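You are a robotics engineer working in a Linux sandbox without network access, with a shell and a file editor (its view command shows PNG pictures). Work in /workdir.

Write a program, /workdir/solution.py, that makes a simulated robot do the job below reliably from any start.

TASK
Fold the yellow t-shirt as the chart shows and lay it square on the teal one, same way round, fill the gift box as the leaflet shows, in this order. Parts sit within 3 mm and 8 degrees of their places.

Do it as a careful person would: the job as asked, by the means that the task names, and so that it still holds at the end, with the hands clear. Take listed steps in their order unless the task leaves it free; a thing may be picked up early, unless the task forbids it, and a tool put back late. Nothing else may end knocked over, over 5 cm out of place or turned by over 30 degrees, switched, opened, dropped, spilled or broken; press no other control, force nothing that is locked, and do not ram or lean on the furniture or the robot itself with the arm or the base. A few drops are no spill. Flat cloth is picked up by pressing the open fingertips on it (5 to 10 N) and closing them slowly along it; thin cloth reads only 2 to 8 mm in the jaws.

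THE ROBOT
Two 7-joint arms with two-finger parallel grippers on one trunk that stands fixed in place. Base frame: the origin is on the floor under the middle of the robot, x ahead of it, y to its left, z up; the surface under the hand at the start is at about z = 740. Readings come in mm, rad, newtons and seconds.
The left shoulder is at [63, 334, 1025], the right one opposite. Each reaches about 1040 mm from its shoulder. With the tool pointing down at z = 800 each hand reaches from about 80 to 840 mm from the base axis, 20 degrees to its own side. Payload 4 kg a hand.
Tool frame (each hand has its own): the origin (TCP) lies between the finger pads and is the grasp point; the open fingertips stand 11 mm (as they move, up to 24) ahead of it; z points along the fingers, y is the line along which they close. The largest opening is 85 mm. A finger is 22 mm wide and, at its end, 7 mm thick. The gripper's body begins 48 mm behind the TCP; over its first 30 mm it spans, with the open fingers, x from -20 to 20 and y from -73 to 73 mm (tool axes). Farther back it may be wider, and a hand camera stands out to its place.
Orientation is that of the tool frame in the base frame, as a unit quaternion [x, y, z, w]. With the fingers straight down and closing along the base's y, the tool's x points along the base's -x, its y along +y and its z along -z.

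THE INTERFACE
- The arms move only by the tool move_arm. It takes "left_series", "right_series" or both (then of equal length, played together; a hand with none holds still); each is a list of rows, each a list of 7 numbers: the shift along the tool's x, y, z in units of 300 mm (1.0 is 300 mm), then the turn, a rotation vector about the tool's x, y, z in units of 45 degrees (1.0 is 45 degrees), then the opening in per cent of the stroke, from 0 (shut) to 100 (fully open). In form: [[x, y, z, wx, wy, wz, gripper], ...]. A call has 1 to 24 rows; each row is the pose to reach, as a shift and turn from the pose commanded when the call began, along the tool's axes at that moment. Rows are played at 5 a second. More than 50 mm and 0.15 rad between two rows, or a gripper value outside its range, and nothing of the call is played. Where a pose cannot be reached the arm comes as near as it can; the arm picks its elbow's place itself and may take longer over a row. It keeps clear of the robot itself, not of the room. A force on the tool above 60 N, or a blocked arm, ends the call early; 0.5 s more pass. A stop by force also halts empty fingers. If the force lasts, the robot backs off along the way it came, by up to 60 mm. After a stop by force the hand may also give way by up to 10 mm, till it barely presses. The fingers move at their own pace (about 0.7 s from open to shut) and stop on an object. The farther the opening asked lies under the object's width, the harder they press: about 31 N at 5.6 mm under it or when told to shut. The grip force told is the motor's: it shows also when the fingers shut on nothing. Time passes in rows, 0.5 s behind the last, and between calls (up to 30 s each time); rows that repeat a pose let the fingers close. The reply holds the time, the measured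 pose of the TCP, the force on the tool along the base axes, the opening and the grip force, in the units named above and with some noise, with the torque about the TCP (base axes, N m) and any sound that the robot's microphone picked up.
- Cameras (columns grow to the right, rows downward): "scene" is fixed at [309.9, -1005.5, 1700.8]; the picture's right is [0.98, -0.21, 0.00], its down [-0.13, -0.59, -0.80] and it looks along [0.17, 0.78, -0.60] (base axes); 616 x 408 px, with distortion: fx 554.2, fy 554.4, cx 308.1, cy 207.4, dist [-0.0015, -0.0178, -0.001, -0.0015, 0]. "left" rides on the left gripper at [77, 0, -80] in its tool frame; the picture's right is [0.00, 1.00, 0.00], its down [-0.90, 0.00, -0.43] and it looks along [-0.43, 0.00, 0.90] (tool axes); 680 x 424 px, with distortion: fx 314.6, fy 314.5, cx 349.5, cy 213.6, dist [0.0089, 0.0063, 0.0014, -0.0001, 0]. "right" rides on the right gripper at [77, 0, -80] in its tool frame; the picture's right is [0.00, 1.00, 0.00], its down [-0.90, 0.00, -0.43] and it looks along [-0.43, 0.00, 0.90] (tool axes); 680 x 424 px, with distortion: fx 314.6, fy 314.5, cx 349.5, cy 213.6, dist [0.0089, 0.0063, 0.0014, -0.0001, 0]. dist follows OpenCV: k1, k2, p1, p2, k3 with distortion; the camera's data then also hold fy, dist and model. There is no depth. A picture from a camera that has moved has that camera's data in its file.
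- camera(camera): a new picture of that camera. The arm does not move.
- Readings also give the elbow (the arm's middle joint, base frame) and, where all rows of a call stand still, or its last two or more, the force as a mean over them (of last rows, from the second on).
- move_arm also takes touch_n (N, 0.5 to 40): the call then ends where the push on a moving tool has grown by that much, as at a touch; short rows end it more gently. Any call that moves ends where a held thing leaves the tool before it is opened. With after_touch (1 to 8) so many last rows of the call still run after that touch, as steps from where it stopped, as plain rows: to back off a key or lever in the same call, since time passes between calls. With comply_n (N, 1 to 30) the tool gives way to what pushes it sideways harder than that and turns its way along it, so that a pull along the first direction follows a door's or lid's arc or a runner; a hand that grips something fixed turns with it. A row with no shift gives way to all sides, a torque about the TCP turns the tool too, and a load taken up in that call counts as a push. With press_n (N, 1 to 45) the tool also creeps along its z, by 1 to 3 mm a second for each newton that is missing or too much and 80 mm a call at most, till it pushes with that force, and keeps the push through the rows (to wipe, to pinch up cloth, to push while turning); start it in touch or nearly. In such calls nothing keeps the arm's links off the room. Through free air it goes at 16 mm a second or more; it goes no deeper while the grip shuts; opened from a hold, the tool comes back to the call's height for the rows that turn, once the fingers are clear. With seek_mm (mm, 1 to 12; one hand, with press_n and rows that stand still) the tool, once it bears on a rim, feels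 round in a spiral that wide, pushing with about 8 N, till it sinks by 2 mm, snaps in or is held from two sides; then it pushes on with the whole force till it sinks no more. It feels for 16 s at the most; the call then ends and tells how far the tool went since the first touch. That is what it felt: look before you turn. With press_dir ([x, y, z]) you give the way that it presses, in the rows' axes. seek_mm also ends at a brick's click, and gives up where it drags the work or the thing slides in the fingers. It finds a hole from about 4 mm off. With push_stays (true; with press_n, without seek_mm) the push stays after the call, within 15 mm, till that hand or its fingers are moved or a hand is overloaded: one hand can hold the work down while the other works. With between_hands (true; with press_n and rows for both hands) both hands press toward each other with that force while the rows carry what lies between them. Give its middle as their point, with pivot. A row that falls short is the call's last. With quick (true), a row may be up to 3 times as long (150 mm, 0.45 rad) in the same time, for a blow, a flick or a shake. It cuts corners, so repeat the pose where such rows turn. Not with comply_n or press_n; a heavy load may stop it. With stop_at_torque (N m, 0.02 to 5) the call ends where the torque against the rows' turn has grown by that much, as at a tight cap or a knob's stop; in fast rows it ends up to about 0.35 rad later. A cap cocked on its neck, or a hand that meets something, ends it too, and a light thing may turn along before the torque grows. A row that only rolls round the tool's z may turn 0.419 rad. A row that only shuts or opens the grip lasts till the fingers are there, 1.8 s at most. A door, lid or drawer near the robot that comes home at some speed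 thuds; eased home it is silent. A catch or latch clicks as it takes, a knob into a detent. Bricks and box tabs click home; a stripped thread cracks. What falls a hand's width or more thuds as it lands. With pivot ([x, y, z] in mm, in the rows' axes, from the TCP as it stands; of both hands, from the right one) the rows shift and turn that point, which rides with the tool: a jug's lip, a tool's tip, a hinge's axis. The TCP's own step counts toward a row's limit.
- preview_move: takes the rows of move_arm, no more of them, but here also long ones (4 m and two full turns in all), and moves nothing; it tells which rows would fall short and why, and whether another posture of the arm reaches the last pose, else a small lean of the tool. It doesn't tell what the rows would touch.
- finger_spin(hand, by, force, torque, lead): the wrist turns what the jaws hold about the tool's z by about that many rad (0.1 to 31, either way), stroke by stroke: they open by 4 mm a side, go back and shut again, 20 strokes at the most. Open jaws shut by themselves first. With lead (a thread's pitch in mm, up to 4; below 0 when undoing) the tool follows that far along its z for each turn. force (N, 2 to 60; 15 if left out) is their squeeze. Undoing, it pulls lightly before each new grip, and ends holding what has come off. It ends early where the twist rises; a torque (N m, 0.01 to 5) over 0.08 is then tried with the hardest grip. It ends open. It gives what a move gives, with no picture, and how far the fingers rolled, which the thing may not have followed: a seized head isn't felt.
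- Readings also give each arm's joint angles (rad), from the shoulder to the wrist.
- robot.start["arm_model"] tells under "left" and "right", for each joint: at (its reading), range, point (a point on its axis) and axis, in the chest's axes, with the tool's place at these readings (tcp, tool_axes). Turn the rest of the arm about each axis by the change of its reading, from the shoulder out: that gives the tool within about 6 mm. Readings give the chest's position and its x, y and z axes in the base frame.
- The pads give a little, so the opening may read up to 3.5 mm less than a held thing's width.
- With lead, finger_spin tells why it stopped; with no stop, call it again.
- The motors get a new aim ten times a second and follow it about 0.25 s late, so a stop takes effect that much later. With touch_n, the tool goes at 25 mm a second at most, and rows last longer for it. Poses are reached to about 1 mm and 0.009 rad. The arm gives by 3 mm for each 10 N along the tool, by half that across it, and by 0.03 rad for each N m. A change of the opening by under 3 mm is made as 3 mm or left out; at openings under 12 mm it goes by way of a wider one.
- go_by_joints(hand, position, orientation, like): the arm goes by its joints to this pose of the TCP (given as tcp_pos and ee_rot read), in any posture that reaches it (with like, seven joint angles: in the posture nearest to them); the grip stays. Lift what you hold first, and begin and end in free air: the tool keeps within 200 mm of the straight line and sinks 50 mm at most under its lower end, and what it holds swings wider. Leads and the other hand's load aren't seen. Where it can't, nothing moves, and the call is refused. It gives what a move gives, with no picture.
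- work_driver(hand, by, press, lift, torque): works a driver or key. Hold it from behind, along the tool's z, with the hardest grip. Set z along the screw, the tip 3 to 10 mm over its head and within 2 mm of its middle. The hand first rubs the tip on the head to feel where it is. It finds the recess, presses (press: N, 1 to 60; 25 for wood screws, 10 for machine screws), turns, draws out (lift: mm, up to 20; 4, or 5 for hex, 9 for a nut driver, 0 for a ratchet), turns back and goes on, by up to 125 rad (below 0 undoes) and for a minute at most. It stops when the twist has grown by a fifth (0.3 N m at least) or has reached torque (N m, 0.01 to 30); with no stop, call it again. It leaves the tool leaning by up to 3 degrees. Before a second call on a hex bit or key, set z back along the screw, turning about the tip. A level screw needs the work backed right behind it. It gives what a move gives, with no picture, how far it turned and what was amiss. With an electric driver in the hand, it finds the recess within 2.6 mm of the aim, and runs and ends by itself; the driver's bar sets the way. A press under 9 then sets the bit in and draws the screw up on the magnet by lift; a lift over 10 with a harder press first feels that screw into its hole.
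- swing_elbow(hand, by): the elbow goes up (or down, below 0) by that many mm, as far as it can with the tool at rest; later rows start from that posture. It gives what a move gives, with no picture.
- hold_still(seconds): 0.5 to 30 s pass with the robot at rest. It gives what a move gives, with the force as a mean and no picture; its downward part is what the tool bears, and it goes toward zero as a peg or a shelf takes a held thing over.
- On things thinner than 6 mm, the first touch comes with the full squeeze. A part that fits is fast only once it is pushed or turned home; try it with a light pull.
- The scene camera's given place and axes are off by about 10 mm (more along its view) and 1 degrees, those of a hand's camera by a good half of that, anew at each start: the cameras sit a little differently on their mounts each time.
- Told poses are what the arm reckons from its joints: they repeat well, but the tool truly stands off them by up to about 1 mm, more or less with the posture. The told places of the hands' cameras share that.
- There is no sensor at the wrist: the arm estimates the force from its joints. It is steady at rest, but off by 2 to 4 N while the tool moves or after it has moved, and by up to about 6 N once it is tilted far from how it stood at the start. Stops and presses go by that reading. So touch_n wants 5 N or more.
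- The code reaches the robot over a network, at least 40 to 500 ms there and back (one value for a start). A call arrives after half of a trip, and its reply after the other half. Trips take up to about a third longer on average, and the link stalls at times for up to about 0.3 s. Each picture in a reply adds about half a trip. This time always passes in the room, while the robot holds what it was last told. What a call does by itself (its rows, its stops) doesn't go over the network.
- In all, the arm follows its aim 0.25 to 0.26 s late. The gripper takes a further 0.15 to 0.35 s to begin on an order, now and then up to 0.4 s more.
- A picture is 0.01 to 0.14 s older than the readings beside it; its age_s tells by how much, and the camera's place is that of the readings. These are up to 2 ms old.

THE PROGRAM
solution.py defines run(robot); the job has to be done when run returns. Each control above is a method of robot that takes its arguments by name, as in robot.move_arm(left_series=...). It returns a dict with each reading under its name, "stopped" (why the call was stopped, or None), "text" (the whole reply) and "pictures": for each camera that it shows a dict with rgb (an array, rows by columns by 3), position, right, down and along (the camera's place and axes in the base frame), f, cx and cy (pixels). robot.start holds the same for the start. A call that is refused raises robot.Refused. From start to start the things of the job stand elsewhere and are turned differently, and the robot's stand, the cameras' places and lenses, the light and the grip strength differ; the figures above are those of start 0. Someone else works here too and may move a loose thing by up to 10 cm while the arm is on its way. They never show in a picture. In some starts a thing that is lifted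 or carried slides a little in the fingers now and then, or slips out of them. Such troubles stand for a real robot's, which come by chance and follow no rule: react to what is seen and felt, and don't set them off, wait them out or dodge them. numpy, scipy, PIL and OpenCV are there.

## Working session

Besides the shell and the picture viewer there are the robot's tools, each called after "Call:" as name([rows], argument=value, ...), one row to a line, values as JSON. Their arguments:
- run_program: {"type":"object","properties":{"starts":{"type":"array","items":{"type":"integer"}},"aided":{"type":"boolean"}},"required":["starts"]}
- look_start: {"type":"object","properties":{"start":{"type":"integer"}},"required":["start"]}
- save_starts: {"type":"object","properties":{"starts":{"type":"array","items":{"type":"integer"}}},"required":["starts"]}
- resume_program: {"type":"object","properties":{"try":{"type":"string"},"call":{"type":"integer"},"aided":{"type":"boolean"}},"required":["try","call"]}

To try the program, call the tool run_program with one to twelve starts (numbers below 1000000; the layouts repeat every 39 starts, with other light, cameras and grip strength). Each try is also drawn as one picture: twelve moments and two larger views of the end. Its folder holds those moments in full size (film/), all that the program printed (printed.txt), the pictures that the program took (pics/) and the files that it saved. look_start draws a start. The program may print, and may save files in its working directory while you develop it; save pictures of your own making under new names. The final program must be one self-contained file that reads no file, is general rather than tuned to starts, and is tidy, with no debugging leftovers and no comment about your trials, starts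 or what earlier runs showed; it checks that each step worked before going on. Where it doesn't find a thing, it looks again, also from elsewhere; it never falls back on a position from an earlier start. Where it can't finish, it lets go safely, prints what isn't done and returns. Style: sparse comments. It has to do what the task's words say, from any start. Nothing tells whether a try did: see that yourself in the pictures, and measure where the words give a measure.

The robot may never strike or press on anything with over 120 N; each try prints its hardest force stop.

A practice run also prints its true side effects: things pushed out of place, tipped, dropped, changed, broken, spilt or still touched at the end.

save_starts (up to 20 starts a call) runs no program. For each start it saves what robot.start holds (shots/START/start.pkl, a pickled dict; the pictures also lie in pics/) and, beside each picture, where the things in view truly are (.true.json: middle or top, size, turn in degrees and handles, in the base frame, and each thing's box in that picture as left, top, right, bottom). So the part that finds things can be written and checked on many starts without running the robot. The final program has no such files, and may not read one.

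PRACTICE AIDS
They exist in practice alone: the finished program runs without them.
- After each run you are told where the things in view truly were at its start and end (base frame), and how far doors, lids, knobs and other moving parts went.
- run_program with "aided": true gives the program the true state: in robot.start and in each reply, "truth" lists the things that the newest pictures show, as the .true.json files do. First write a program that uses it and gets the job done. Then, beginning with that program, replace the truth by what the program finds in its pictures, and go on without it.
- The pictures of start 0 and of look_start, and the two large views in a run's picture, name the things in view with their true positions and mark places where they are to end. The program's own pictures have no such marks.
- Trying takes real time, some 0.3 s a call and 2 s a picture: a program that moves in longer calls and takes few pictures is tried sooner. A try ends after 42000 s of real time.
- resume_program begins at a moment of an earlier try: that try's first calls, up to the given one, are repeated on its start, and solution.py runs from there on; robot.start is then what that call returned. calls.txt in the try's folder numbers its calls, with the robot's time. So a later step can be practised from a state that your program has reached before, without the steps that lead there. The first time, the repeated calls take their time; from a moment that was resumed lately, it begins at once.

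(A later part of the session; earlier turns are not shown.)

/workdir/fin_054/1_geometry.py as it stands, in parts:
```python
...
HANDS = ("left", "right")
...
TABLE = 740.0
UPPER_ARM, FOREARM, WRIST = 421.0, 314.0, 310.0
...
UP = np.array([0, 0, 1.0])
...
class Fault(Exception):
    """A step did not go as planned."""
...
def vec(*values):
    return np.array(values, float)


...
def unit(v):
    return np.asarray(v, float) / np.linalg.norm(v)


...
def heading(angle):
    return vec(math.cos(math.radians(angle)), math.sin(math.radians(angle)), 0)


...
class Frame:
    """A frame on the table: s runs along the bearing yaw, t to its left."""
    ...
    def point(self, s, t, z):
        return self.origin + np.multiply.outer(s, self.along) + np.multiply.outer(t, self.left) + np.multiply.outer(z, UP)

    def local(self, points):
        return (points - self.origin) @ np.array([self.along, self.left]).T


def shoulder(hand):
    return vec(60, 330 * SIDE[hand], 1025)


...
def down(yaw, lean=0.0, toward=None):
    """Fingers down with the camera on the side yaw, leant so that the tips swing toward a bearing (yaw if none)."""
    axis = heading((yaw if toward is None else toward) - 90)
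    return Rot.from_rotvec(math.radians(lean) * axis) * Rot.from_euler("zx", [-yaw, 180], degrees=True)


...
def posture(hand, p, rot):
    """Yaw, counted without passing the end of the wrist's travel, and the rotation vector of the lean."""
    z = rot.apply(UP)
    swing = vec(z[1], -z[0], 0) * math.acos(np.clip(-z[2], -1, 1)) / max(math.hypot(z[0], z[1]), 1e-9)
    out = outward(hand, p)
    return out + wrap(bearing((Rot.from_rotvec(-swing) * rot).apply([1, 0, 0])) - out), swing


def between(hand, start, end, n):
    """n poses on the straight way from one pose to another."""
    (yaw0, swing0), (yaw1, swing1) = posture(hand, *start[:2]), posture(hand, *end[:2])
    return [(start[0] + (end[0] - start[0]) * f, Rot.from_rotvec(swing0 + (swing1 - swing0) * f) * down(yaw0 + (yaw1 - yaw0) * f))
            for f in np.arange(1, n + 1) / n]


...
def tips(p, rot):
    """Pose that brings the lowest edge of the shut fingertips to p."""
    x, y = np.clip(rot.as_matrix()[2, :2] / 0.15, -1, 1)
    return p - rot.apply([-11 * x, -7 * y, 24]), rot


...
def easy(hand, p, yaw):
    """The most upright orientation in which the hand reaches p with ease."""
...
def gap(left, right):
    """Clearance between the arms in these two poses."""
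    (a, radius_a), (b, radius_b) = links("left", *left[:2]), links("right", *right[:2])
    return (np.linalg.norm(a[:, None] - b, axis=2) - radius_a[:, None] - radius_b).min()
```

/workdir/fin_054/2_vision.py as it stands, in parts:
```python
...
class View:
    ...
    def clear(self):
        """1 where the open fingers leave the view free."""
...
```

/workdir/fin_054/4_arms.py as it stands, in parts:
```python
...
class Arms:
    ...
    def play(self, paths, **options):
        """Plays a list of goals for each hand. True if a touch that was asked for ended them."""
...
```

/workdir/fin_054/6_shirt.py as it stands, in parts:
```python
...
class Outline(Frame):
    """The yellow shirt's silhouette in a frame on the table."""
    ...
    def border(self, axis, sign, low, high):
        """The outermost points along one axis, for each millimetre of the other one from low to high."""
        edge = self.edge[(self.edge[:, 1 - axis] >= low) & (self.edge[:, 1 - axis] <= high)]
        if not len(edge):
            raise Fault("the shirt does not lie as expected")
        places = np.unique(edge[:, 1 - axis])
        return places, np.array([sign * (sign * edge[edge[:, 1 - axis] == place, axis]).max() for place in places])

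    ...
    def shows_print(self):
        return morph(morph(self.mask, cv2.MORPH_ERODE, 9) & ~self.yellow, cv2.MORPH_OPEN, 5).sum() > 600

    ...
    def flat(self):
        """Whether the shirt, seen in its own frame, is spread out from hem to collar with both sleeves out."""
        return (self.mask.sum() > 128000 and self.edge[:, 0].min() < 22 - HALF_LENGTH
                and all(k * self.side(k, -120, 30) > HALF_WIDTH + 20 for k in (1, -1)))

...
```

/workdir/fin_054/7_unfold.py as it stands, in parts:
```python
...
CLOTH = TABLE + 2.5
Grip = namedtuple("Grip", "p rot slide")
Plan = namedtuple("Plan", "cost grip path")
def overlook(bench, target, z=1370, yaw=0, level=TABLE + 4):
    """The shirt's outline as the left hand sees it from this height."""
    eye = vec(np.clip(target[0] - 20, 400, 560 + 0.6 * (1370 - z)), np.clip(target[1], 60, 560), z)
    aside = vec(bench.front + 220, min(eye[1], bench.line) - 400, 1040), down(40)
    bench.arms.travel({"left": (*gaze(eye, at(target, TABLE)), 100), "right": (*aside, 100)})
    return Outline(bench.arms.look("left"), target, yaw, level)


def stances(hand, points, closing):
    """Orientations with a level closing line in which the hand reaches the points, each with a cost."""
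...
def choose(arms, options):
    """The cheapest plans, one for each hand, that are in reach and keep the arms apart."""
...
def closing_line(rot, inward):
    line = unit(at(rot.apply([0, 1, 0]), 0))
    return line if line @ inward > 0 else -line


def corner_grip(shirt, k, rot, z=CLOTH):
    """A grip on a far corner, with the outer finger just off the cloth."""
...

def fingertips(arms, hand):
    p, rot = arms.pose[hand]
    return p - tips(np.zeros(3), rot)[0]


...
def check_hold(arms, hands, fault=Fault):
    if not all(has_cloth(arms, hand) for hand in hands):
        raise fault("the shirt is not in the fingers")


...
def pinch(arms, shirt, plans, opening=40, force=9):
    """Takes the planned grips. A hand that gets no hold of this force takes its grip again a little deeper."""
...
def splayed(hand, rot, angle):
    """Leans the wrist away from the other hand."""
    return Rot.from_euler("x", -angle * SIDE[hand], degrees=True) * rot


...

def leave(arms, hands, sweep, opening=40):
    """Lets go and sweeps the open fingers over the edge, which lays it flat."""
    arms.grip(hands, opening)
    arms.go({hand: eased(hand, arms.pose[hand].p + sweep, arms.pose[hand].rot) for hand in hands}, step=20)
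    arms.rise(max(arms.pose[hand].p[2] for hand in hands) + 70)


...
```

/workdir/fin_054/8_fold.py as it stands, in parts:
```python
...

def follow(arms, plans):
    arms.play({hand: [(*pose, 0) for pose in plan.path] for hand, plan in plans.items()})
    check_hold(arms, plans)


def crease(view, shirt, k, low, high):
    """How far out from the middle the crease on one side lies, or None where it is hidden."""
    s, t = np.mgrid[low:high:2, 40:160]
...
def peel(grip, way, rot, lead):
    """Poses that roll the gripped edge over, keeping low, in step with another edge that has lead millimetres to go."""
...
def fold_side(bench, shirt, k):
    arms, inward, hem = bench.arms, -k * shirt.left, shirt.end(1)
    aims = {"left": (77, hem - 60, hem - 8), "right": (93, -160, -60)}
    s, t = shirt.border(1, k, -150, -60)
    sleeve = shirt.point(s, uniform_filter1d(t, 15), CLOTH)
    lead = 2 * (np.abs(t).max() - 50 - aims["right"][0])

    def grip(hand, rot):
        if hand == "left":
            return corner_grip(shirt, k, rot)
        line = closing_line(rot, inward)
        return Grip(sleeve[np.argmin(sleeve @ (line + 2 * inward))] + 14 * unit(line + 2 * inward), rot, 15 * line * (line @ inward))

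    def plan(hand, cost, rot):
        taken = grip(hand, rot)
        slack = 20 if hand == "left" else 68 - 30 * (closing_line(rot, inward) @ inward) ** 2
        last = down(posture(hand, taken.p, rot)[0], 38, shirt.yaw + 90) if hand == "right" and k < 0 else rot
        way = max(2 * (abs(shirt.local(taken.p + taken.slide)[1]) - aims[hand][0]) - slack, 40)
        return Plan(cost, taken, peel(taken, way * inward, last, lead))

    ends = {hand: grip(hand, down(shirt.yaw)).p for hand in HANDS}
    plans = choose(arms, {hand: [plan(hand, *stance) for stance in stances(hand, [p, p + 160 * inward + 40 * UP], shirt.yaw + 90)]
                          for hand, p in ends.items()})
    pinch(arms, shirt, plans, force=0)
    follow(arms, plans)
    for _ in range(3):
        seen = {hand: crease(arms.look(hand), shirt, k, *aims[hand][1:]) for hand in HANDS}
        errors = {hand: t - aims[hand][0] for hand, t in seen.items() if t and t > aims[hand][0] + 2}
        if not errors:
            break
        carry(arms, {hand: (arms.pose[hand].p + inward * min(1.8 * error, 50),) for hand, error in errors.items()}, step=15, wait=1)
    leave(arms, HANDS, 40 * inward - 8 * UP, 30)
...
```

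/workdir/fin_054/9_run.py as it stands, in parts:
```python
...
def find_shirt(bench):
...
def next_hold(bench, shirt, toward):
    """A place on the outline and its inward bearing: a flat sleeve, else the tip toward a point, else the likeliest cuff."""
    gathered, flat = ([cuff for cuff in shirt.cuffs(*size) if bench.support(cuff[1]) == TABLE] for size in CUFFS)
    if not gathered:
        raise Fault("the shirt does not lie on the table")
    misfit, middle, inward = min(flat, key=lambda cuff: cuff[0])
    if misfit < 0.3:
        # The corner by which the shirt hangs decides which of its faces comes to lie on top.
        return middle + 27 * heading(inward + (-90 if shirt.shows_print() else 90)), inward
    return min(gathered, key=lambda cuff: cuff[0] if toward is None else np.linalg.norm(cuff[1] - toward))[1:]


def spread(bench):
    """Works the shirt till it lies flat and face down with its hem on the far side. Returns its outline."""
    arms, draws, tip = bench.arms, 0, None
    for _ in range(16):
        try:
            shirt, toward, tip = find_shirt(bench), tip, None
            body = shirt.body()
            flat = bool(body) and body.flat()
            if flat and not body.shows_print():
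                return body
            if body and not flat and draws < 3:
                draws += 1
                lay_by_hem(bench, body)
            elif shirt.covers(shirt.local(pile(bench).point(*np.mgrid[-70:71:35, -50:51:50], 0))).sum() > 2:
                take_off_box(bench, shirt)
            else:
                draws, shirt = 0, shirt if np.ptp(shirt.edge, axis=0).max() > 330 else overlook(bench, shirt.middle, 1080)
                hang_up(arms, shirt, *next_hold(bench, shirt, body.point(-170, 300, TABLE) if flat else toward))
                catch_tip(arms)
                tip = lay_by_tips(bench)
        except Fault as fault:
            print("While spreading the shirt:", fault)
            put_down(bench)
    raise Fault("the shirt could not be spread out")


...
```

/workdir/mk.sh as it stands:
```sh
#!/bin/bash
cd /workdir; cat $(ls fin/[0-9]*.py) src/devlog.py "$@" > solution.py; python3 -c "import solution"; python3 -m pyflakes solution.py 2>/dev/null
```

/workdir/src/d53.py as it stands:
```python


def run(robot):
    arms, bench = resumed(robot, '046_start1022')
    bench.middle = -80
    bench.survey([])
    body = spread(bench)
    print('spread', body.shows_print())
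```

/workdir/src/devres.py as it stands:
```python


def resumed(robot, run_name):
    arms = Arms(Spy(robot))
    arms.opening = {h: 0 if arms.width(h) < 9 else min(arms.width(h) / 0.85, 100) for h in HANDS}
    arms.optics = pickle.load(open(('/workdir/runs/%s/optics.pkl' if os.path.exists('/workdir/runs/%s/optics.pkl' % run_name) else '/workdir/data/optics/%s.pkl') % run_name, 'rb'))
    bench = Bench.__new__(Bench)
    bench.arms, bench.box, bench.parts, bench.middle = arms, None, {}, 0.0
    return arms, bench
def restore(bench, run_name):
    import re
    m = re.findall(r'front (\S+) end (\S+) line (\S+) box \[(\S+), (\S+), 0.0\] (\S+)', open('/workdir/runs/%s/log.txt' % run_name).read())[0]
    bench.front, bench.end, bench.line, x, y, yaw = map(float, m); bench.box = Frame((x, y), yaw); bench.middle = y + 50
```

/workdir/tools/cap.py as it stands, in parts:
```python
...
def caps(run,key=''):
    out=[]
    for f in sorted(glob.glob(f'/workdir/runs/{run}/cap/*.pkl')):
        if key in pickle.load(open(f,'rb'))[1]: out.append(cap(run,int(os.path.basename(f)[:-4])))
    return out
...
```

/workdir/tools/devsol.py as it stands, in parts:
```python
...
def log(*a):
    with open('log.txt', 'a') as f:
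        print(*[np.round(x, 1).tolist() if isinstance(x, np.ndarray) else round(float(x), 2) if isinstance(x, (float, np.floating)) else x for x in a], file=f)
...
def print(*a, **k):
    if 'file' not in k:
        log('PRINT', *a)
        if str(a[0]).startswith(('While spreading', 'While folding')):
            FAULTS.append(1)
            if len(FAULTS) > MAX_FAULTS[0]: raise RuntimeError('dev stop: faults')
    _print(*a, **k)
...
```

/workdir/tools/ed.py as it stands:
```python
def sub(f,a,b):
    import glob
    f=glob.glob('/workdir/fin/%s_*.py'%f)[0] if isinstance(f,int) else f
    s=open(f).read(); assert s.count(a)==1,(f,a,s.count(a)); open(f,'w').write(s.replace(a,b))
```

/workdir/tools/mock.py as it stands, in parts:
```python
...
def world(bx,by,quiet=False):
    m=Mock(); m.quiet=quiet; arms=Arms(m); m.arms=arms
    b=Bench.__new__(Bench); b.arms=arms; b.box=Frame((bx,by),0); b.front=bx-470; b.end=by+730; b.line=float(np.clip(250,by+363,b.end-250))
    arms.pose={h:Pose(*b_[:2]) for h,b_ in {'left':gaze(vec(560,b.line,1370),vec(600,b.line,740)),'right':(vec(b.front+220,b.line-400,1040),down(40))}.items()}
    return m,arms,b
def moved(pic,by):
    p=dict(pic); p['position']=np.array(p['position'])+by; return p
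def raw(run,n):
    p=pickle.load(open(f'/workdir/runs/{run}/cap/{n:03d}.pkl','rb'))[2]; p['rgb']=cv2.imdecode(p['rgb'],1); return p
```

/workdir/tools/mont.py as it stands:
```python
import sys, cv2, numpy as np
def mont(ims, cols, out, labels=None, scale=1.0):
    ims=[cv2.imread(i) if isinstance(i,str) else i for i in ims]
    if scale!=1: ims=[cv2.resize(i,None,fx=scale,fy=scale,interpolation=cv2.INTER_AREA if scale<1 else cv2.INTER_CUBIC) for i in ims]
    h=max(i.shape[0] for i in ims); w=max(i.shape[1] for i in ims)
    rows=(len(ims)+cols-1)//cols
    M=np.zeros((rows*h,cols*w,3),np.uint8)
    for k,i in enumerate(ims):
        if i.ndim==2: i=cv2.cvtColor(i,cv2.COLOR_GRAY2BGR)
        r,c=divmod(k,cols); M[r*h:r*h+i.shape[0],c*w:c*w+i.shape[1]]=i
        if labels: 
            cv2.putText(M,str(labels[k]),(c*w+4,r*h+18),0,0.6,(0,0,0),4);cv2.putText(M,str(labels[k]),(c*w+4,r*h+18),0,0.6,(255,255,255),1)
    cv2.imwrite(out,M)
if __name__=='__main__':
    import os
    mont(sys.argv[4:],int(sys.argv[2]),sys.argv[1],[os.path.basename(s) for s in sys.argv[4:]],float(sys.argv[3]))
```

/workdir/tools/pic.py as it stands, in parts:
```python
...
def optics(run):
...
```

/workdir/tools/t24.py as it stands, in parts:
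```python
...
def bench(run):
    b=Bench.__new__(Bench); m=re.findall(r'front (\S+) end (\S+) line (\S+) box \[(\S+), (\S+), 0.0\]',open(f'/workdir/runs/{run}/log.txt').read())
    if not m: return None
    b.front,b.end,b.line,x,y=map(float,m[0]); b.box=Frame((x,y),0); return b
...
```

```bash
cd /workdir && cat > /tmp/e1.py <<'EOF'
exec(open('/workdir/tools/ed.py').read())
sub(7, '''def fingertips(arms, hand):
''', '''def side_grip(shirt, k, hand, rot):
    """A grip on one side of the flat shirt: the hem's corner for the left hand, the sleeve for the right one."""
    if hand == "left":
        return corner_grip(shirt, k, rot)
    inward, (s, t) = -k * shirt.left, shirt.border(1, k, -150, -60)
    sleeve, line = shirt.point(s, uniform_filter1d(t, 15), CLOTH), closing_line(rot, inward)
    return Grip(sleeve[np.argmin(sleeve @ (line + 2 * inward))] + 14 * unit(line + 2 * inward), rot, 15 * line * (line @ inward))


def fingertips(arms, hand):
''')
sub(8, '''    s, t = shirt.border(1, k, -150, -60)
    sleeve = shirt.point(s, uniform_filter1d(t, 15), CLOTH)
    lead = 2 * (np.abs(t).max() - 50 - aims["right"][0])

    def grip(hand, rot):
        if hand == "left":
            return corner_grip(shirt, k, rot)
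        line = closing_line(rot, inward)
        return Grip(sleeve[np.argmin(sleeve @ (line + 2 * inward))] + 14 * unit(line + 2 * inward), rot, 15 * line * (line @ inward))

    def plan(hand, cost, rot):
        taken = grip(hand, rot)
        slack = 20 if hand == "left" else 68 - 30 * (closing_line(rot, inward) @ inward) ** 2
        last = down(posture(hand, taken.p, rot)[0], 38, shirt.yaw + 90) if hand == "right" and k < 0 else rot
        way = max(2 * (abs(shirt.local(taken.p + taken.slide)[1]) - aims[hand][0]) - slack, 40)
        return Plan(cost, taken, peel(taken, way * inward, last, lead))

    ends = {hand: grip(hand, down(shirt.yaw)).p for hand in HANDS}
    plans = choose(arms, {hand: [plan(hand, *stance) for stance in stances(hand, [p, p + 160 * inward + 40 * UP], shirt.yaw + 90)]
                          for hand, p in ends.items()})
''', '''    lead = 2 * (np.abs(shirt.border(1, k, -150, -60)[1]).max() - 50 - aims["right"][0])

    def plan(hand, cost, rot):
        grip = side_grip(shirt, k, hand, rot)
        slack = 20 if hand == "left" else 68 - 30 * (closing_line(rot, inward) @ inward) ** 2
        last = down(posture(hand, grip.p, rot)[0], 38, shirt.yaw + 90) if hand == "right" and k < 0 else rot
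        way = max(2 * (abs(shirt.local(grip.p + grip.slide)[1]) - aims[hand][0]) - slack, 40)
        return Plan(cost, grip, peel(grip, way * inward, last, lead))

    ends = {hand: side_grip(shirt, k, hand, down(shirt.yaw)).p for hand in HANDS}
    plans = choose(arms, {hand: [plan(hand, *stance) for stance in stances(hand, [p, p + 160 * inward + 40 * UP], shirt.yaw + 90)]
                          for hand, p in ends.items()})
''')
EOF
python3 /tmp/e1.py
cat > src/flip.py <<'EOF'


FLIP = dict(k=1, out=225, over=235)
def flip(bench, shirt):
    """Turns the flat shirt over sideways: one side is lifted till the shirt hangs, and laid down where the other one lay."""
    arms, k = bench.arms, FLIP['k']

    def plan(hand, cost, rot):
        grip = side_grip(shirt, k, hand, rot)
        (s, t), yaw = shirt.local(grip.p + grip.slide), posture(hand, grip.p, rot)[0]
        top, end = (tips(p, easy(hand, p, yaw)) for p in (shirt.point(s, k * FLIP['out'], TABLE + k * t + FLIP['over']), shirt.point(s, -t, TABLE + 45)))
        return Plan(cost, grip, between(hand, tips(grip.p + grip.slide, rot), top, 14) + between(hand, top, end, 16))

    plans = choose(arms, {hand: [plan(hand, *stance) for stance in stances(hand, [side_grip(shirt, k, hand, down(shirt.yaw)).p], shirt.yaw + 90)]
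                          for hand in HANDS})
    pinch(arms, shirt, plans)
    follow(arms, plans)
    leave(arms, HANDS, -35 * k * shirt.left - 25 * UP)
EOF
cat tools/cap.py | head -40; ls runs | head -40; cat src/devlog.py
```

```text
import os,sys,time; sys.path.insert(0,'/workdir/tools')
from lib import *
from mont import mont
exec(''.join(open(f).read() for f in sorted(glob.glob('/workdir/fin/[0-9]*.py'))))
np.set_printoptions(precision=1,suppress=True,linewidth=200)
def cap(run,n):
    h,c,p,t,L=pickle.load(open(f'/workdir/runs/{run}/cap/{n:03d}.pkl','rb'))
    p['rgb']=cv2.imdecode(p['rgb'],1)
    o=f'/workdir/runs/{run}/optics.pkl'
    v=View(p,*(pickle.load(open(o,'rb')).get(h,()) if os.path.exists(o) else ()))
    v.hand,v.caller,v.truth,v.last,v.n=h,c,{x['name']:x for x in t or []},L,n
    return v
def caps(run,key=''):
    out=[]
    for f in sorted(glob.glob(f'/workdir/runs/{run}/cap/*.pkl')):
        if key in pickle.load(open(f,'rb'))[1]: out.append(cap(run,int(os.path.basename(f)[:-4])))
    return out
def show(ims,cols,labels=None,scale=1.0):
    mont([np.ascontiguousarray(i[:,:,::-1]) if i.ndim==3 else i for i in ims],cols,'/workdir/view/a.png',labels,scale)
import os
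if __name__=='__main__' and len(sys.argv)>3:
    run,cols,scale=sys.argv[1],int(sys.argv[2]),float(sys.argv[3])
    vs=sum([[cap(run,int(a))] if a.isdigit() else caps(run,a) for a in sys.argv[4:]],[])
    show([v.rgb for v in vs],cols,['%d %s %s'%(v.n,v.hand[0],v.caller.split('<')[0]) for v in vs],scale)
004_start0
005_start0
006_start0
007_start0
008_start0
008_start10
008_start4
009_start0
010_start11
010_start12
010_start16
010_start25
010_start26
010_start30
010_start31
010_start32
011_start12
011_start25
011_start26
011_start31
012_start25
013_start25
014_start0
014_start11
014_start16
014_start22
014_start26
014_start3
014_start31
014_start9
015_start25
016_start25
017_start25
018_start0
018_start11
018_start16
018_start22
018_start26
018_start3
018_start31


# ---- development logging ----
import time, pickle, os
T0 = time.time()
SAVED = []
def log(*a):
    with open('log.txt', 'a') as f:
        print(*[np.round(x, 1).tolist() if isinstance(x, np.ndarray) else round(float(x), 2) if isinstance(x, (float, np.floating)) else x for x in a], file=f)
_print = print
def print(*a, **k):
    if 'file' not in k:
        log('PRINT', *a)
        if str(a[0]).startswith(('While spreading', 'While folding')):
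            FAULTS.append(1)
            if len(FAULTS) > MAX_FAULTS[0]: raise RuntimeError('dev stop: faults')
    _print(*a, **k)
FAULTS = []; MAX_FAULTS = [2]; MAX_TIME = [4000]
def caller():
    import sys
    f = sys._getframe(2); out = []
    while f and len(out) < 2:
        if f.f_code.co_name not in ('go', 'move', 'shift', 'grip', 'look', 'wrapped', '<listcomp>', '<dictcomp>', 'play', 'picture'): out.append('%s:%d' % (f.f_code.co_name, f.f_lineno))
        f = f.f_back
    return '<'.join(out)
LAST = {}; CALLS = [0]; TRUTH = {}
class Spy:
    def __init__(self, robot):
        self.robot, self.start, self.Refused = robot, robot.start, robot.Refused
        for t in robot.start.get('truth', []): TRUTH[t['name']] = t
    def __getattr__(self, name):
        def wrapped(**k):
            if time.time() - T0 > MAX_TIME[0]: raise RuntimeError('dev stop: time')
            try:
                r = getattr(self.robot, name)(**k)
            except self.Refused as e:
                log('REFUSED', name, caller(), str(e)[:200]); raise
            CALLS[0] += 1
            LAST.update({x: r[x] for x in r if x.startswith(('left_', 'right_', 'time_s'))})
            for t in r.get('truth', []): TRUTH[t['name']] = t
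            if name == 'preview_move':
                log(CALLS[0], 'preview', r['text'][:160].replace('\n', ' ')); return r
            s = '%d t%.0f r%.0f %s %s' % (CALLS[0], LAST.get('time_s', 0), time.time() - T0, name[:4], caller())
            if name == 'camera':
                p = dict(r['pictures'][k['camera']]); p['rgb'] = cv2.imencode('.png', p['rgb'])[1]
                os.makedirs('cap', exist_ok=True)
                pickle.dump((k['camera'], caller(), p, r.get('truth'), dict(LAST)), open('cap/%03d.pkl' % CALLS[0], 'wb'))
                log(s, k['camera']); return r
            for h in HANDS:
                if h + '_series' in k or k.get('hand') == h:
                    s += ' | %s %s F%s w%.1f g%.0f' % (h[0], np.round(r[h + '_tcp_pos'], 1).tolist(), np.round(r[h + '_contact_force']).astype(int).tolist(), r[h + '_gripper_width'], r[h + '_grasp_force'])
                    s += ' e%.0f' % r[h + '_elbow'][2]
                    if r[h + '_elbow'][2] < 1000: s += ' !!LOW'
            extra = [l for l in r['text'].split('\n') if l and not l.startswith(('left_', 'right_', 'time_s', 'chest', 'left joints', 'right joints'))]
            if r['stopped'] or 'out of reach' in r['text'] or 'seek_mm' in k or 'sound' in r['text']: s += ' !! %s' % ' / '.join(extra)[:400]
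            log(s)
            return r
        return wrapped
def traced(name, show):
    f = globals()[name]
    def wrapped(*a, **k):
        r = f(*a, **k); log('   ', name, *show(r, *a)); return r
    globals()[name] = wrapped
def _true(part):
    t = [t for n, t in TRUTH.items() if part.name in n]
    return np.array(t[0]['centre']) if t else np.zeros(3)
traced('find_part', lambda r, v, part, *a: (part.name, r[0] and r[0].p, 'err', r[0] and r[0].p - _true(part), r[0] and standing(r[0]), r[1]))
traced('fit_box', lambda r, *a: (r[0].origin, r[0].yaw, r[1]))
traced('find_box', lambda r, *a: (r.origin, r.yaw) if r else (None,))
traced('mount_error', lambda r, *a: (np.degrees(r[:3]), r[3:]))
```

```bash
cd /workdir && cat > tools/t50.py <<'EOF'
# flip on canned pictures
exec(open('/workdir/tools/mock.py').read())
if 'flip' not in globals(): exec(open('/workdir/src/flip.py').read())
else: FLIP={}
import re
Outline.change=lambda *a:0
_ch=choose; CH=[]
def choose(*a):
    r=_ch(*a)
    g=min(gap(l,rr) for l,rr in zip(r['left'].path,r['right'].path))
    CH.append(' '.join('%s%d/%d c%d top%d end%d'%(h[0],posture(h,p.grip.p,p.grip.rot)[0],round(math.degrees(np.linalg.norm(posture(h,p.grip.p,p.grip.rot)[1]))),p.cost,math.degrees(np.linalg.norm(posture(h,*p.path[13])[1])),math.degrees(np.linalg.norm(posture(h,*p.path[-1])[1]))) for h,p in r.items())+' gap %d'%g); return r
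def test(run,bx,by,dx=0,dy=0,quiet=True):
    L=open(f'/workdir/runs/{run}/log.txt').read()
    front,line=[float(x) for x in re.search(r'front (\S+) end \S+ line (\S+)',L).groups()]
    m,arms,b=world(bx,by,quiet); ns=[v.n for v in caps(run,'overlook')]
    arms.optics=pickle.load(open(f'/workdir/runs/{run}/optics.pkl','rb')); CH.clear()
    n=ns[-5]
    m.pic=moved(raw(run,n),vec(b.front-front+(dx+np.clip(725-b.front,450,500)-485),b.line-line+dy,0))
    body=find_shirt(b).body()
    try: flip(b,body)
    except Fault as f: CH.append('FAULT '+str(f))
    print(bx,by,dx,dy,b.line,body.origin,body.flat(),' | '.join(CH))
for k in (1,-1):
    FLIP['k']=k; print('k',k)
    for bx,bys in ((670,(-380,-30)),(720,(-30,)),(770,(-280,-80))):
        for by in bys:
            test('030_start12',bx,by); test('030_start0',bx,by,15,15)
EOF
python3 tools/t50.py 2>&1 | tail -60
```

```text
k 1
670 -380 0 0 100.0 [507.2 100.1   0. ] True FAULT the shirt cannot be reached where it lies
670 -380 15 15 100.0 [520.  112.7   0. ] True FAULT the shirt cannot be reached where it lies
670 -30 0 0 333.0 [507.2 333.1   0. ] True FAULT the shirt cannot be reached where it lies
670 -30 15 15 333.0 [520.  345.7   0. ] True FAULT the shirt cannot be reached where it lies
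720 -30 0 0 333.0 [532.2 333.1   0. ] True FAULT the shirt cannot be reached where it lies
720 -30 15 15 333.0 [545.  345.7   0. ] True FAULT the shirt cannot be reached where it lies
770 -280 0 0 200.0 [557.2 200.1   0. ] True FAULT the shirt cannot be reached where it lies
770 -280 15 15 200.0 [570.  212.7   0. ] True FAULT the shirt cannot be reached where it lies
770 -80 0 0 283.0 [557.2 283.1   0. ] True FAULT the shirt cannot be reached where it lies
770 -80 15 15 283.0 [570.  295.7   0. ] True FAULT the shirt cannot be reached where it lies
k -1
670 -380 0 0 100.0 [507.2 100.1   0. ] True FAULT the shirt cannot be reached where it lies
670 -380 15 15 100.0 [520.  112.7   0. ] True FAULT the shirt cannot be reached where it lies
670 -30 0 0 333.0 [507.2 333.1   0. ] True FAULT the shirt cannot be reached where it lies
670 -30 15 15 333.0 [520.  345.7   0. ] True FAULT the shirt cannot be reached where it lies
720 -30 0 0 333.0 [532.2 333.1   0. ] True FAULT the shirt cannot be reached where it lies
720 -30 15 15 333.0 [545.  345.7   0. ] True FAULT the shirt cannot be reached where it lies
770 -280 0 0 200.0 [557.2 200.1   0. ] True FAULT the shirt cannot be reached where it lies
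770 -280 15 15 200.0 [570.  212.7   0. ] True FAULT the shirt cannot be reached where it lies
770 -80 0 0 283.0 [557.2 283.1   0. ] True FAULT the shirt cannot be reached where it lies
770 -80 15 15 283.0 [570.  295.7   0. ] True FAULT the shirt cannot be reached where it lies
```

```bash
cd /workdir && cat > /tmp/t.py <<'EOF'
src=open('/workdir/tools/t50.py').read().split("for k in (1,-1):")[0]
exec(src)
def choose(arms,options):
    best={h:min(p,key=lambda p:p.cost) for h,p in options.items()}
    print('   ',[(h,round(posture(h,p.grip.p,p.grip.rot)[0]),round(math.degrees(np.linalg.norm(posture(h,p.grip.p,p.grip.rot)[1])))) for h,p in best.items()])
    print('    gap',[round(gap(l,r)) for l,r in zip(best['left'].path,best['right'].path)][1::2])
    for h in HANDS: print('   ',h,[round(np.linalg.norm(p-r.apply(WRIST*UP)-shoulder(h))) for p,r in best[h].path][1::2],[round(math.degrees(np.linalg.norm(posture(h,p,r)[1]))) for p,r in best[h].path][1::2])
    raise Fault('x')
for k in (1,-1):
    FLIP['k']=k; print('k',k)
    for bx,by in ((670,-380),(720,-120),(670,-30)):
        test('030_start12',bx,by)
EOF
python3 /tmp/t.py 2>&1 | tail -60
```

```text
k 1
    [('left', -1, 0), ('right', -1, 16)]
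    gap [-60, -72, -49, -30, -23, -24, -70, 3, 46, 76, 99, 106, 112, 112, 111]
    left [656, 659, 665, 676, 691, 709, 731, 713, 699, 690, 686, 687, 693, 704, 720] [1, 3, 4, 6, 7, 9, 10, 9, 9, 8, 8, 7, 7, 6, 6]
    right [681, 673, 672, 676, 685, 698, 716, 670, 626, 583, 541, 502, 466, 435, 409] [16, 18, 20, 23, 27, 30, 34, 30, 25, 21, 17, 13, 8, 4, 0]
670 -380 0 0 100.0 [507.2 100.1   0. ] True FAULT x
    [('left', -1, 0), ('right', 29, 48)]
    gap [-35, -50, -41, -29, -29, -32, -47, -7, 24, 55, 76, 86, 82, 75, 65]
    left [672, 670, 673, 679, 690, 704, 721, 704, 690, 682, 678, 678, 684, 695, 710] [3, 5, 8, 10, 13, 15, 18, 16, 14, 11, 9, 7, 4, 2, 0]
    right [682, 671, 666, 668, 676, 689, 706, 675, 646, 619, 595, 573, 554, 537, 525] [48, 49, 50, 51, 53, 55, 58, 51, 43, 36, 29, 22, 14, 7, 0]
720 -120 0 0 250.0 [532.2 250.1   0. ] True FAULT x
    [('left', -1, 0), ('right', 59, 52)]
    gap [20, 6, -7, -6, -14, -35, -65, -19, 11, 41, 63, 78, 76, 72, 68]
    left [660, 661, 665, 674, 686, 702, 720, 698, 679, 665, 655, 650, 650, 655, 666] [3, 5, 8, 10, 13, 15, 18, 16, 13, 11, 9, 7, 4, 2, 0]
    right [690, 681, 676, 676, 680, 689, 702, 671, 645, 624, 606, 592, 580, 571, 564] [55, 58, 60, 63, 66, 69, 72, 63, 54, 45, 36, 27, 18, 9, 0]
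670 -30 0 0 333.0 [507.2 333.1   0. ] True FAULT x
k -1
    [('left', -1, 12), ('right', -1, 0)]
    gap [53, 52, 52, 57, 63, 57, 46, 49, 38, 19, -3, -27, -31, -25, -12]
    left [687, 684, 684, 688, 695, 704, 717, 699, 684, 672, 663, 658, 657, 660, 666] [15, 17, 21, 24, 27, 31, 34, 30, 26, 21, 17, 13, 8, 4, 0]
    right [456, 472, 494, 523, 556, 594, 635, 620, 611, 610, 617, 631, 652, 679, 712] [0, 0, 0, 0, 0, 0, 0, 1, 1, 1, 2, 2, 3, 3, 4]
670 -380 0 0 100.0 [507.2 100.1   0. ] True FAULT x
    [('left', -1, 4), ('right', -1, 0)]
    gap [30, 22, 20, 21, 24, 21, 18, 14, 16, 14, 11, 8, 14, 12, 10]
    left [684, 680, 681, 685, 693, 704, 718, 700, 685, 674, 667, 665, 667, 674, 685] [7, 10, 13, 16, 20, 23, 26, 23, 19, 16, 13, 10, 6, 3, 0]
    right [565, 575, 591, 613, 639, 670, 705, 687, 672, 663, 658, 660, 667, 682, 702] [0, 1, 1, 1, 1, 2, 2, 6, 9, 13, 17, 21, 24, 28, 32]
720 -120 0 0 250.0 [532.2 250.1   0. ] True FAULT x
    [('left', -1, 0), ('right', -1, 0)]
    gap [29, 14, 5, 4, 10, 6, 0, 3, 10, 16, 22, 24, 25, 32, 47]
    left [661, 662, 668, 677, 691, 708, 728, 705, 686, 672, 662, 657, 657, 662, 672] [2, 5, 7, 9, 11, 14, 16, 14, 12, 10, 8, 6, 4, 2, 0]
    right [607, 613, 624, 641, 664, 691, 721, 700, 682, 668, 659, 657, 663, 677, 699] [1, 2, 3, 3, 4, 5, 6, 11, 16, 21, 26, 31, 36, 41, 46]
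670 -30 0 0 333.0 [507.2 333.1   0. ] True FAULT x
```

```bash
cd /workdir && cat > src/flip.py <<'EOF'


FLIP = dict(k=-1, out=225, over=235, yaw=15, splay=8)
def flip(bench, shirt):
    """Turns the flat shirt over sideways: one side is lifted till the shirt hangs, and laid down where the other one lay."""
    arms, k, goal = bench.arms, FLIP['k'], Frame(shirt.origin, FLIP['yaw'])

    def plan(hand, cost, rot):
        grip = side_grip(shirt, k, hand, rot)
        (s, t), yaw = shirt.local(grip.p + grip.slide), posture(hand, grip.p, rot)[0]
        top, end = (tips(p, splayed(hand, easy(hand, p + 24 * UP, yaw), FLIP['splay'])) for p in (goal.point(s, k * FLIP['out'], TABLE + k * t + FLIP['over']), goal.point(s, -t, TABLE + 45)))
        return Plan(cost, grip, between(hand, tips(grip.p + grip.slide, rot), top, 14) + between(hand, top, end, 16))

    plans = choose(arms, {hand: [plan(hand, *stance) for stance in stances(hand, [side_grip(shirt, k, hand, down(shirt.yaw)).p], shirt.yaw + 90)]
                          for hand in HANDS})
    pinch(arms, shirt, plans)
    follow(arms, plans)
    leave(arms, HANDS, -35 * k * shirt.left - 25 * UP)
EOF
cat > /tmp/t.py <<'EOF'
src=open('/workdir/tools/t50.py').read().split("for k in (1,-1):")[0]
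exec(src)
for yaw,splay in ((0,10),(0,20),(10,10),(15,6)):
    FLIP.update(yaw=yaw,splay=splay); print(FLIP)
    for bx,by in ((670,-380),(720,-120),(670,-30),(770,-80)):
        test('030_start12',bx,by)
EOF
python3 /tmp/t.py 2>&1 | tail -60
```

```text
{'k': -1, 'out': 225, 'over': 235, 'yaw': 0, 'splay': 10}
  GAP rise<leave<flip<test 9
670 -380 0 0 100.0 [507.2 100.1   0. ] True l-45/12 c51 top42 end10 r0/0 c3 top9 end13 gap 36
720 -120 0 0 250.0 [532.2 250.1   0. ] True l0/4 c3 top33 end9 r0/12 c9 top14 end41 gap 66
670 -30 0 0 333.0 [507.2 333.1   0. ] True l0/0 c1 top25 end9 r0/12 c9 top18 end55 gap 54
770 -80 0 0 283.0 [557.2 283.1   0. ] True l0/4 c3 top34 end9 r0/12 c9 top16 end49 gap 46
{'k': -1, 'out': 225, 'over': 235, 'yaw': 0, 'splay': 20}
670 -380 0 0 100.0 [507.2 100.1   0. ] True l0/12 c7 top49 end19 r0/0 c3 top19 end23 gap 66
720 -120 0 0 250.0 [532.2 250.1   0. ] True l0/4 c3 top40 end19 r0/12 c9 top24 end50 gap 72
670 -30 0 0 333.0 [507.2 333.1   0. ] True l0/0 c1 top32 end19 r0/12 c9 top28 end64 gap 59
  REACH follow<flip<test left [760.4 415.8 809.9] 730
  REACH grip<leave<flip<test left [760.4 415.8 809.9] 730
770 -80 0 0 283.0 [557.2 283.1   0. ] True l0/4 c3 top41 end19 r0/12 c9 top26 end58 gap 52
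{'k': -1, 'out': 225, 'over': 235, 'yaw': 10, 'splay': 10}
  GAP rise<leave<flip<test 21
670 -380 0 0 100.0 [507.2 100.1   0. ] True l0/12 c7 top43 end9 r0/0 c3 top9 end9 gap 48
720 -120 0 0 250.0 [532.2 250.1   0. ] True l0/4 c3 top34 end9 r0/12 c9 top16 end35 gap 67
670 -30 0 0 333.0 [507.2 333.1   0. ] True l0/0 c1 top26 end9 r0/12 c9 top20 end49 gap 55
770 -80 0 0 283.0 [557.2 283.1   0. ] True l0/4 c3 top36 end9 r0/12 c9 top19 end43 gap 48
{'k': -1, 'out': 225, 'over': 235, 'yaw': 15, 'splay': 6}
  GAP rise<leave<flip<test 17
670 -380 0 0 100.0 [507.2 100.1   0. ] True l0/12 c7 top41 end5 r0/0 c3 top7 end5 gap 40
  GAP rise<leave<flip<test 6
720 -120 0 0 250.0 [532.2 250.1   0. ] True l0/4 c3 top34 end5 r0/12 c9 top12 end27 gap 45
  GAP rise<leave<flip<test 23
670 -30 0 0 333.0 [507.2 333.1   0. ] True l0/0 c1 top25 end5 r0/12 c9 top18 end41 gap 54
  GAP rise<leave<flip<test 15
770 -80 0 0 283.0 [557.2 283.1   0. ] True l0/4 c3 top36 end5 r0/12 c9 top18 end35 gap 46
```

```bash
cd /workdir && cat > /tmp/e2.py <<'EOF'
exec(open('/workdir/tools/ed.py').read())
sub(8, '''def follow(arms, plans):
    arms.play({hand: [(*pose, 0) for pose in plan.path] for hand, plan in plans.items()})
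    check_hold(arms, plans)


''', '')
sub(7, '''def leave(arms, hands, sweep, opening=40):
''', '''def follow(arms, plans):
    arms.play({hand: [(*pose, 0) for pose in plan.path] for hand, plan in plans.items()})
    check_hold(arms, plans)


def leave(arms, hands, sweep, opening=40):
''')
s=open('/workdir/fin/7_unfold.py').read()
s+='''

def flip(arms, shirt):
    """Turns the flat shirt over: its right side is lifted till it hangs, and laid down where the left one lay."""
    def plan(hand, cost, rot):
        grip = side_grip(shirt, -1, hand, rot)
        (s, t), yaw = shirt.local(grip.p + grip.slide), posture(hand, grip.p, rot)[0]
        top, end = (tips(p, splayed(hand, easy(hand, p + 24 * UP, yaw), 15))
                    for p in (shirt.point(s, -225, TABLE + 235 - t), shirt.point(s, -t, TABLE + 30)))
        return Plan(cost, grip, between(hand, tips(grip.p + grip.slide, rot), top, 14) + between(hand, top, end, 17))

    ends = {hand: side_grip(shirt, -1, hand, down(shirt.yaw)).p for hand in HANDS}
    plans = choose(arms, {hand: [plan(hand, *stance) for stance in stances(hand, [p], shirt.yaw + 90)] for hand, p in ends.items()})
    pinch(arms, shirt, plans)
    follow(arms, plans)
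    leave(arms, HANDS, 35 * shirt.left - 12 * UP)
'''
open('/workdir/fin/7_unfold.py','w').write(s)
sub(9, '''        # The corner by which the shirt hangs decides which of its faces comes to lie on top.
        return middle + 27 * heading(inward + (-90 if shirt.shows_print() else 90)), inward
''', '''        return middle + 27 * heading(inward + (-90 if shirt.shows_print() else 90)), inward
''')
sub(9, '''    arms, draws, tip = bench.arms, 0, None
''', '''    arms, draws, flips, tip = bench.arms, 0, 0, None
''')
sub(9, '''            if body and not flat and draws < 3:
''', '''            if flat and flips < 2:
                draws, flips = 0, flips + 1
                flip(arms, body)
            elif body and not flat and draws < 3:
''')
sub(9, '''                draws, shirt = 0, shirt if np.ptp(shirt.edge, axis=0).max() > 330 else overlook(bench, shirt.middle, 1080)
''', '''                draws = flips = 0
                shirt = shirt if np.ptp(shirt.edge, axis=0).max() > 330 else overlook(bench, shirt.middle, 1080)
''')
EOF
python3 /tmp/e2.py
sed -i 's/flip(b,body)/flip(arms,body)/' tools/t50.py
cat > /tmp/t.py <<'EOF'
src=open('/workdir/tools/t50.py').read().split("for k in (1,-1):")[0]
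exec(src)
for bx,by in ((670,-380),(720,-120),(670,-30),(770,-80),(770,-280)):
    test('030_start12',bx,by);test('030_start0',bx,by,15,15)
EOF
python3 /tmp/t.py 2>&1 | tail -60; cat tools/ov2.py; rm -f view/a.png; python3 tools/ov2.py 054_start1040
```

```text
670 -380 0 0 100.0 [507.2 100.1   0. ] True l0/12 c7 top46 end14 r0/0 c3 top14 end18 gap 63
670 -380 15 15 100.0 [520.  112.7   0. ] True l0/12 c7 top45 end15 r0/12 c8 top14 end20 gap 69
720 -120 0 0 250.0 [532.2 250.1   0. ] True l0/4 c3 top36 end14 r0/12 c9 top19 end45 gap 69
720 -120 15 15 250.0 [545.  262.7   0. ] True l0/4 c3 top36 end15 r0/24 c13 top19 end47 gap 70
670 -30 0 0 333.0 [507.2 333.1   0. ] True l0/0 c1 top26 end14 r0/12 c9 top21 end59 gap 55
670 -30 15 15 333.0 [520.  345.7   0. ] True l0/12 c5 top28 end15 r0/12 c9 top25 end61 gap 51
770 -80 0 0 283.0 [557.2 283.1   0. ] True l0/4 c3 top37 end14 r0/12 c9 top21 end53 gap 49
770 -80 15 15 283.0 [570.  295.7   0. ] True l0/8 c4 top37 end14 r0/24 c14 top22 end55 gap 56
770 -280 0 0 200.0 [557.2 200.1   0. ] True l0/12 c6 top42 end14 r0/12 c8 top17 end37 gap 64
770 -280 15 15 200.0 [570.  212.7   0. ] True l0/12 c6 top44 end15 r0/12 c8 top19 end41 gap 45
exec(open('/workdir/tools/pic.py').read().split("\nif __name__")[0])
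ims=[];lab=[]
for run in sys.argv[1:]:
    I=index(run); ns=list(I)
    for i,n in enumerate(ns[:-1]):
        if I[n][1]!='left' or I[ns[i+1]][1]!='left' or i<5: continue
        p=json.load(open(I[n][0][:-4]+'.json'))
        if not 1365<p['position'][2]<1375: continue
        v=pic(run,n); w=pic(run,ns[i+1]); f=Frame((v.eye[0]-10,v.eye[1]),0); S,T=np.mgrid[300:-300:-2.4,330:-330:-2.4]
        im=v.sample(v.rgb,f.point(S,T,745)).copy()
        if w.tcp[2]<850:
            s,t=f.local(w.tcp); cv2.circle(im,(int((330-t)/2.4),int((300-s)/2.4)),4,(255,0,0),1)
        if w.tcp[2]>1200: break
        if w.tcp[2]>900:
            f=Frame(w.on_plane([w.K[:2,2]-(0,55)],745)[0],0); im=w.sample(w.rgb,f.point(S/2,T/2,745)).copy(); s,t=f.local(pic(run,ns[i+2]).tcp); cv2.circle(im,(int((330-2*t)/2.4),int((300-2*s)/2.4)),4,(255,0,0),1)
        ims.append(im); lab.append(run.split('start')[1]+' %d'%n)
show(ims,8,lab,0.75)
```

View /workdir/view/a.png

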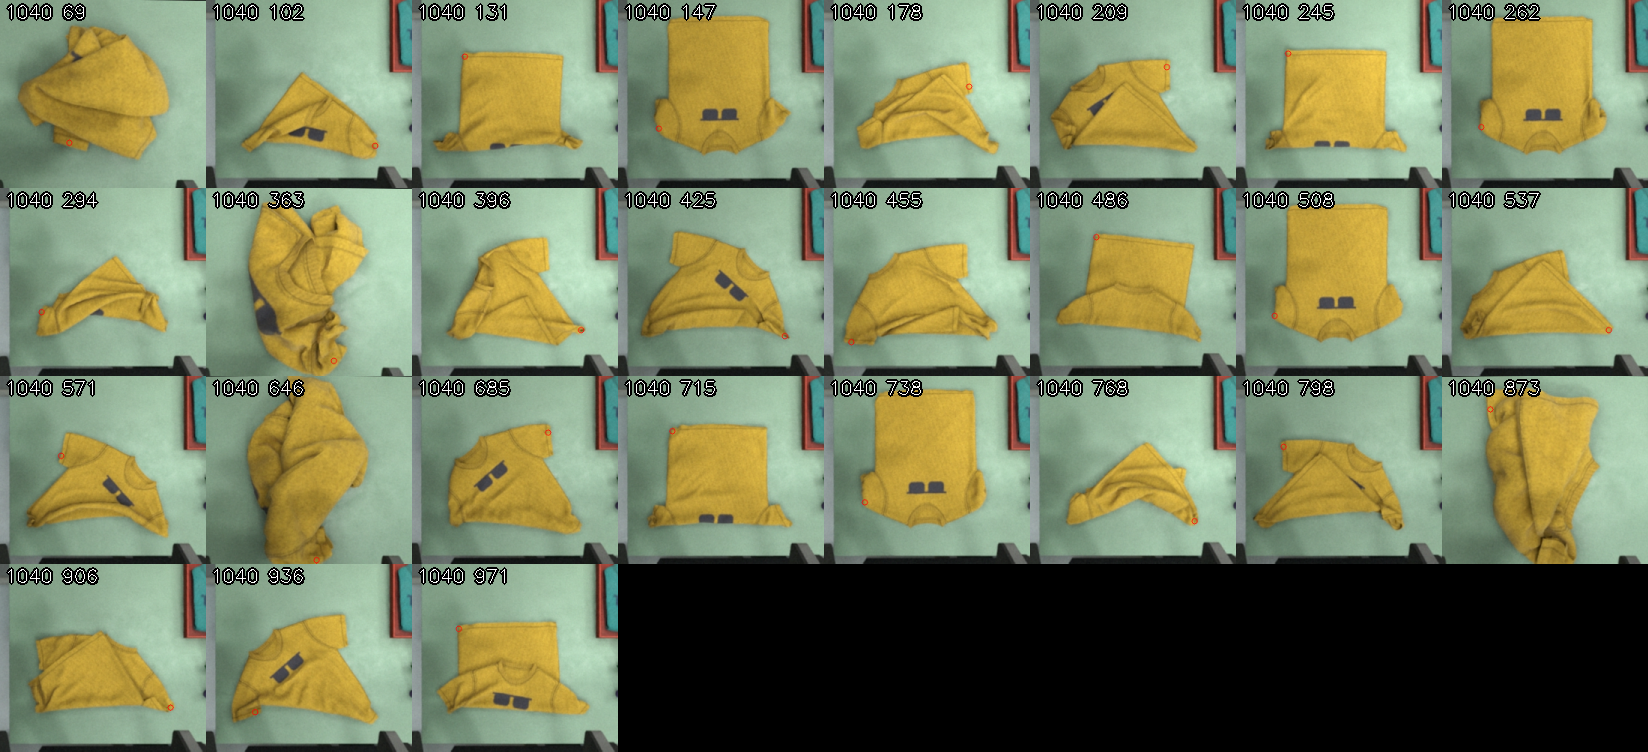

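```bash
cd /workdir && sed "s/046_start1022/054_start1040/" src/d53.py > src/d55.py && ./mk.sh src/devfull.py src/devres.py src/d55.py; sed -n 144,149p runs/054_start1040/calls.txt
```

```text
144 324.5 s move_arm
145 325.9 s move_arm
146 329.7 s move_arm
147 330.2 s camera
148 331.6 s preview_move
149 335.2 s move_arm
```

Call:
resume_program(try="054_start1040", call=146, aided=true)

```text
start 1040: the program ran to its end; ended at 423 s after 41 calls; force stops 0; side effects: none; picture: runs/055_start1040/film.png
truly, at the start (base frame, mm): yellow t-shirt middle [593.0, 250.0, 761.0], its own corners (two of the hem, then the upper outer ends) [[558.0, 247.0, 750.0], [584.0, 253.0, 741.0], [615.0, 198.0, 741.0], [518.0, 312.0, 741.0]], the middle of its top edge [631.0, 297.0, 743.0], 23% lying open; small glasses case middle [474.0, 4.0, 759.0], turned 9.0 degrees; strap tin middle [441.0, -217.0, 757.0], turned 93.0 degrees; lens mist bottle middle [359.0, -90.0, 783.0], turned 38.0 degrees; sun stick middle [458.0, -292.0, 771.0], turned -107.0 degrees; wipes box middle [365.0, 37.0, 770.0], turned 138.0 degrees; blue cloth middle [616.0, -442.0, 762.0], its own corners [[629.0, -495.0, 740.0], [728.0, -447.0, 740.0], [671.0, -496.0, 771.0], [580.0, -375.0, 740.0]], 20% lying open; gift box middle [670.0, -180.0, 754.0], turned -90.0 degrees; folded teal t-shirt middle [667.0, -125.0, 754.0], turned -90.0 degrees
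truly, at the end (base frame, mm): yellow t-shirt middle [478.0, 242.0, 745.0], its own corners (two of the hem, then the upper outer ends) [[703.0, 386.0, 754.0], [702.0, 96.0, 742.0], [399.0, 99.0, 741.0], [351.0, 437.0, 749.0]], the middle of its top edge [281.0, 237.0, 742.0], 92% lying open; small glasses case middle [416.0, -425.0, 759.0], turned -105.0 degrees; strap tin middle [441.0, -217.0, 757.0], turned 93.0 degrees; lens mist bottle middle [359.0, -90.0, 783.0], turned 38.0 degrees; sun stick middle [458.0, -292.0, 771.0], turned -107.0 degrees; wipes box middle [450.0, -104.0, 770.0], turned 120.0 degrees; folded teal t-shirt middle [667.0, -125.0, 754.0], turned -90.0 degrees; gift box middle [670.0, -180.0, 754.0], turned -90.0 degrees
spread False
```

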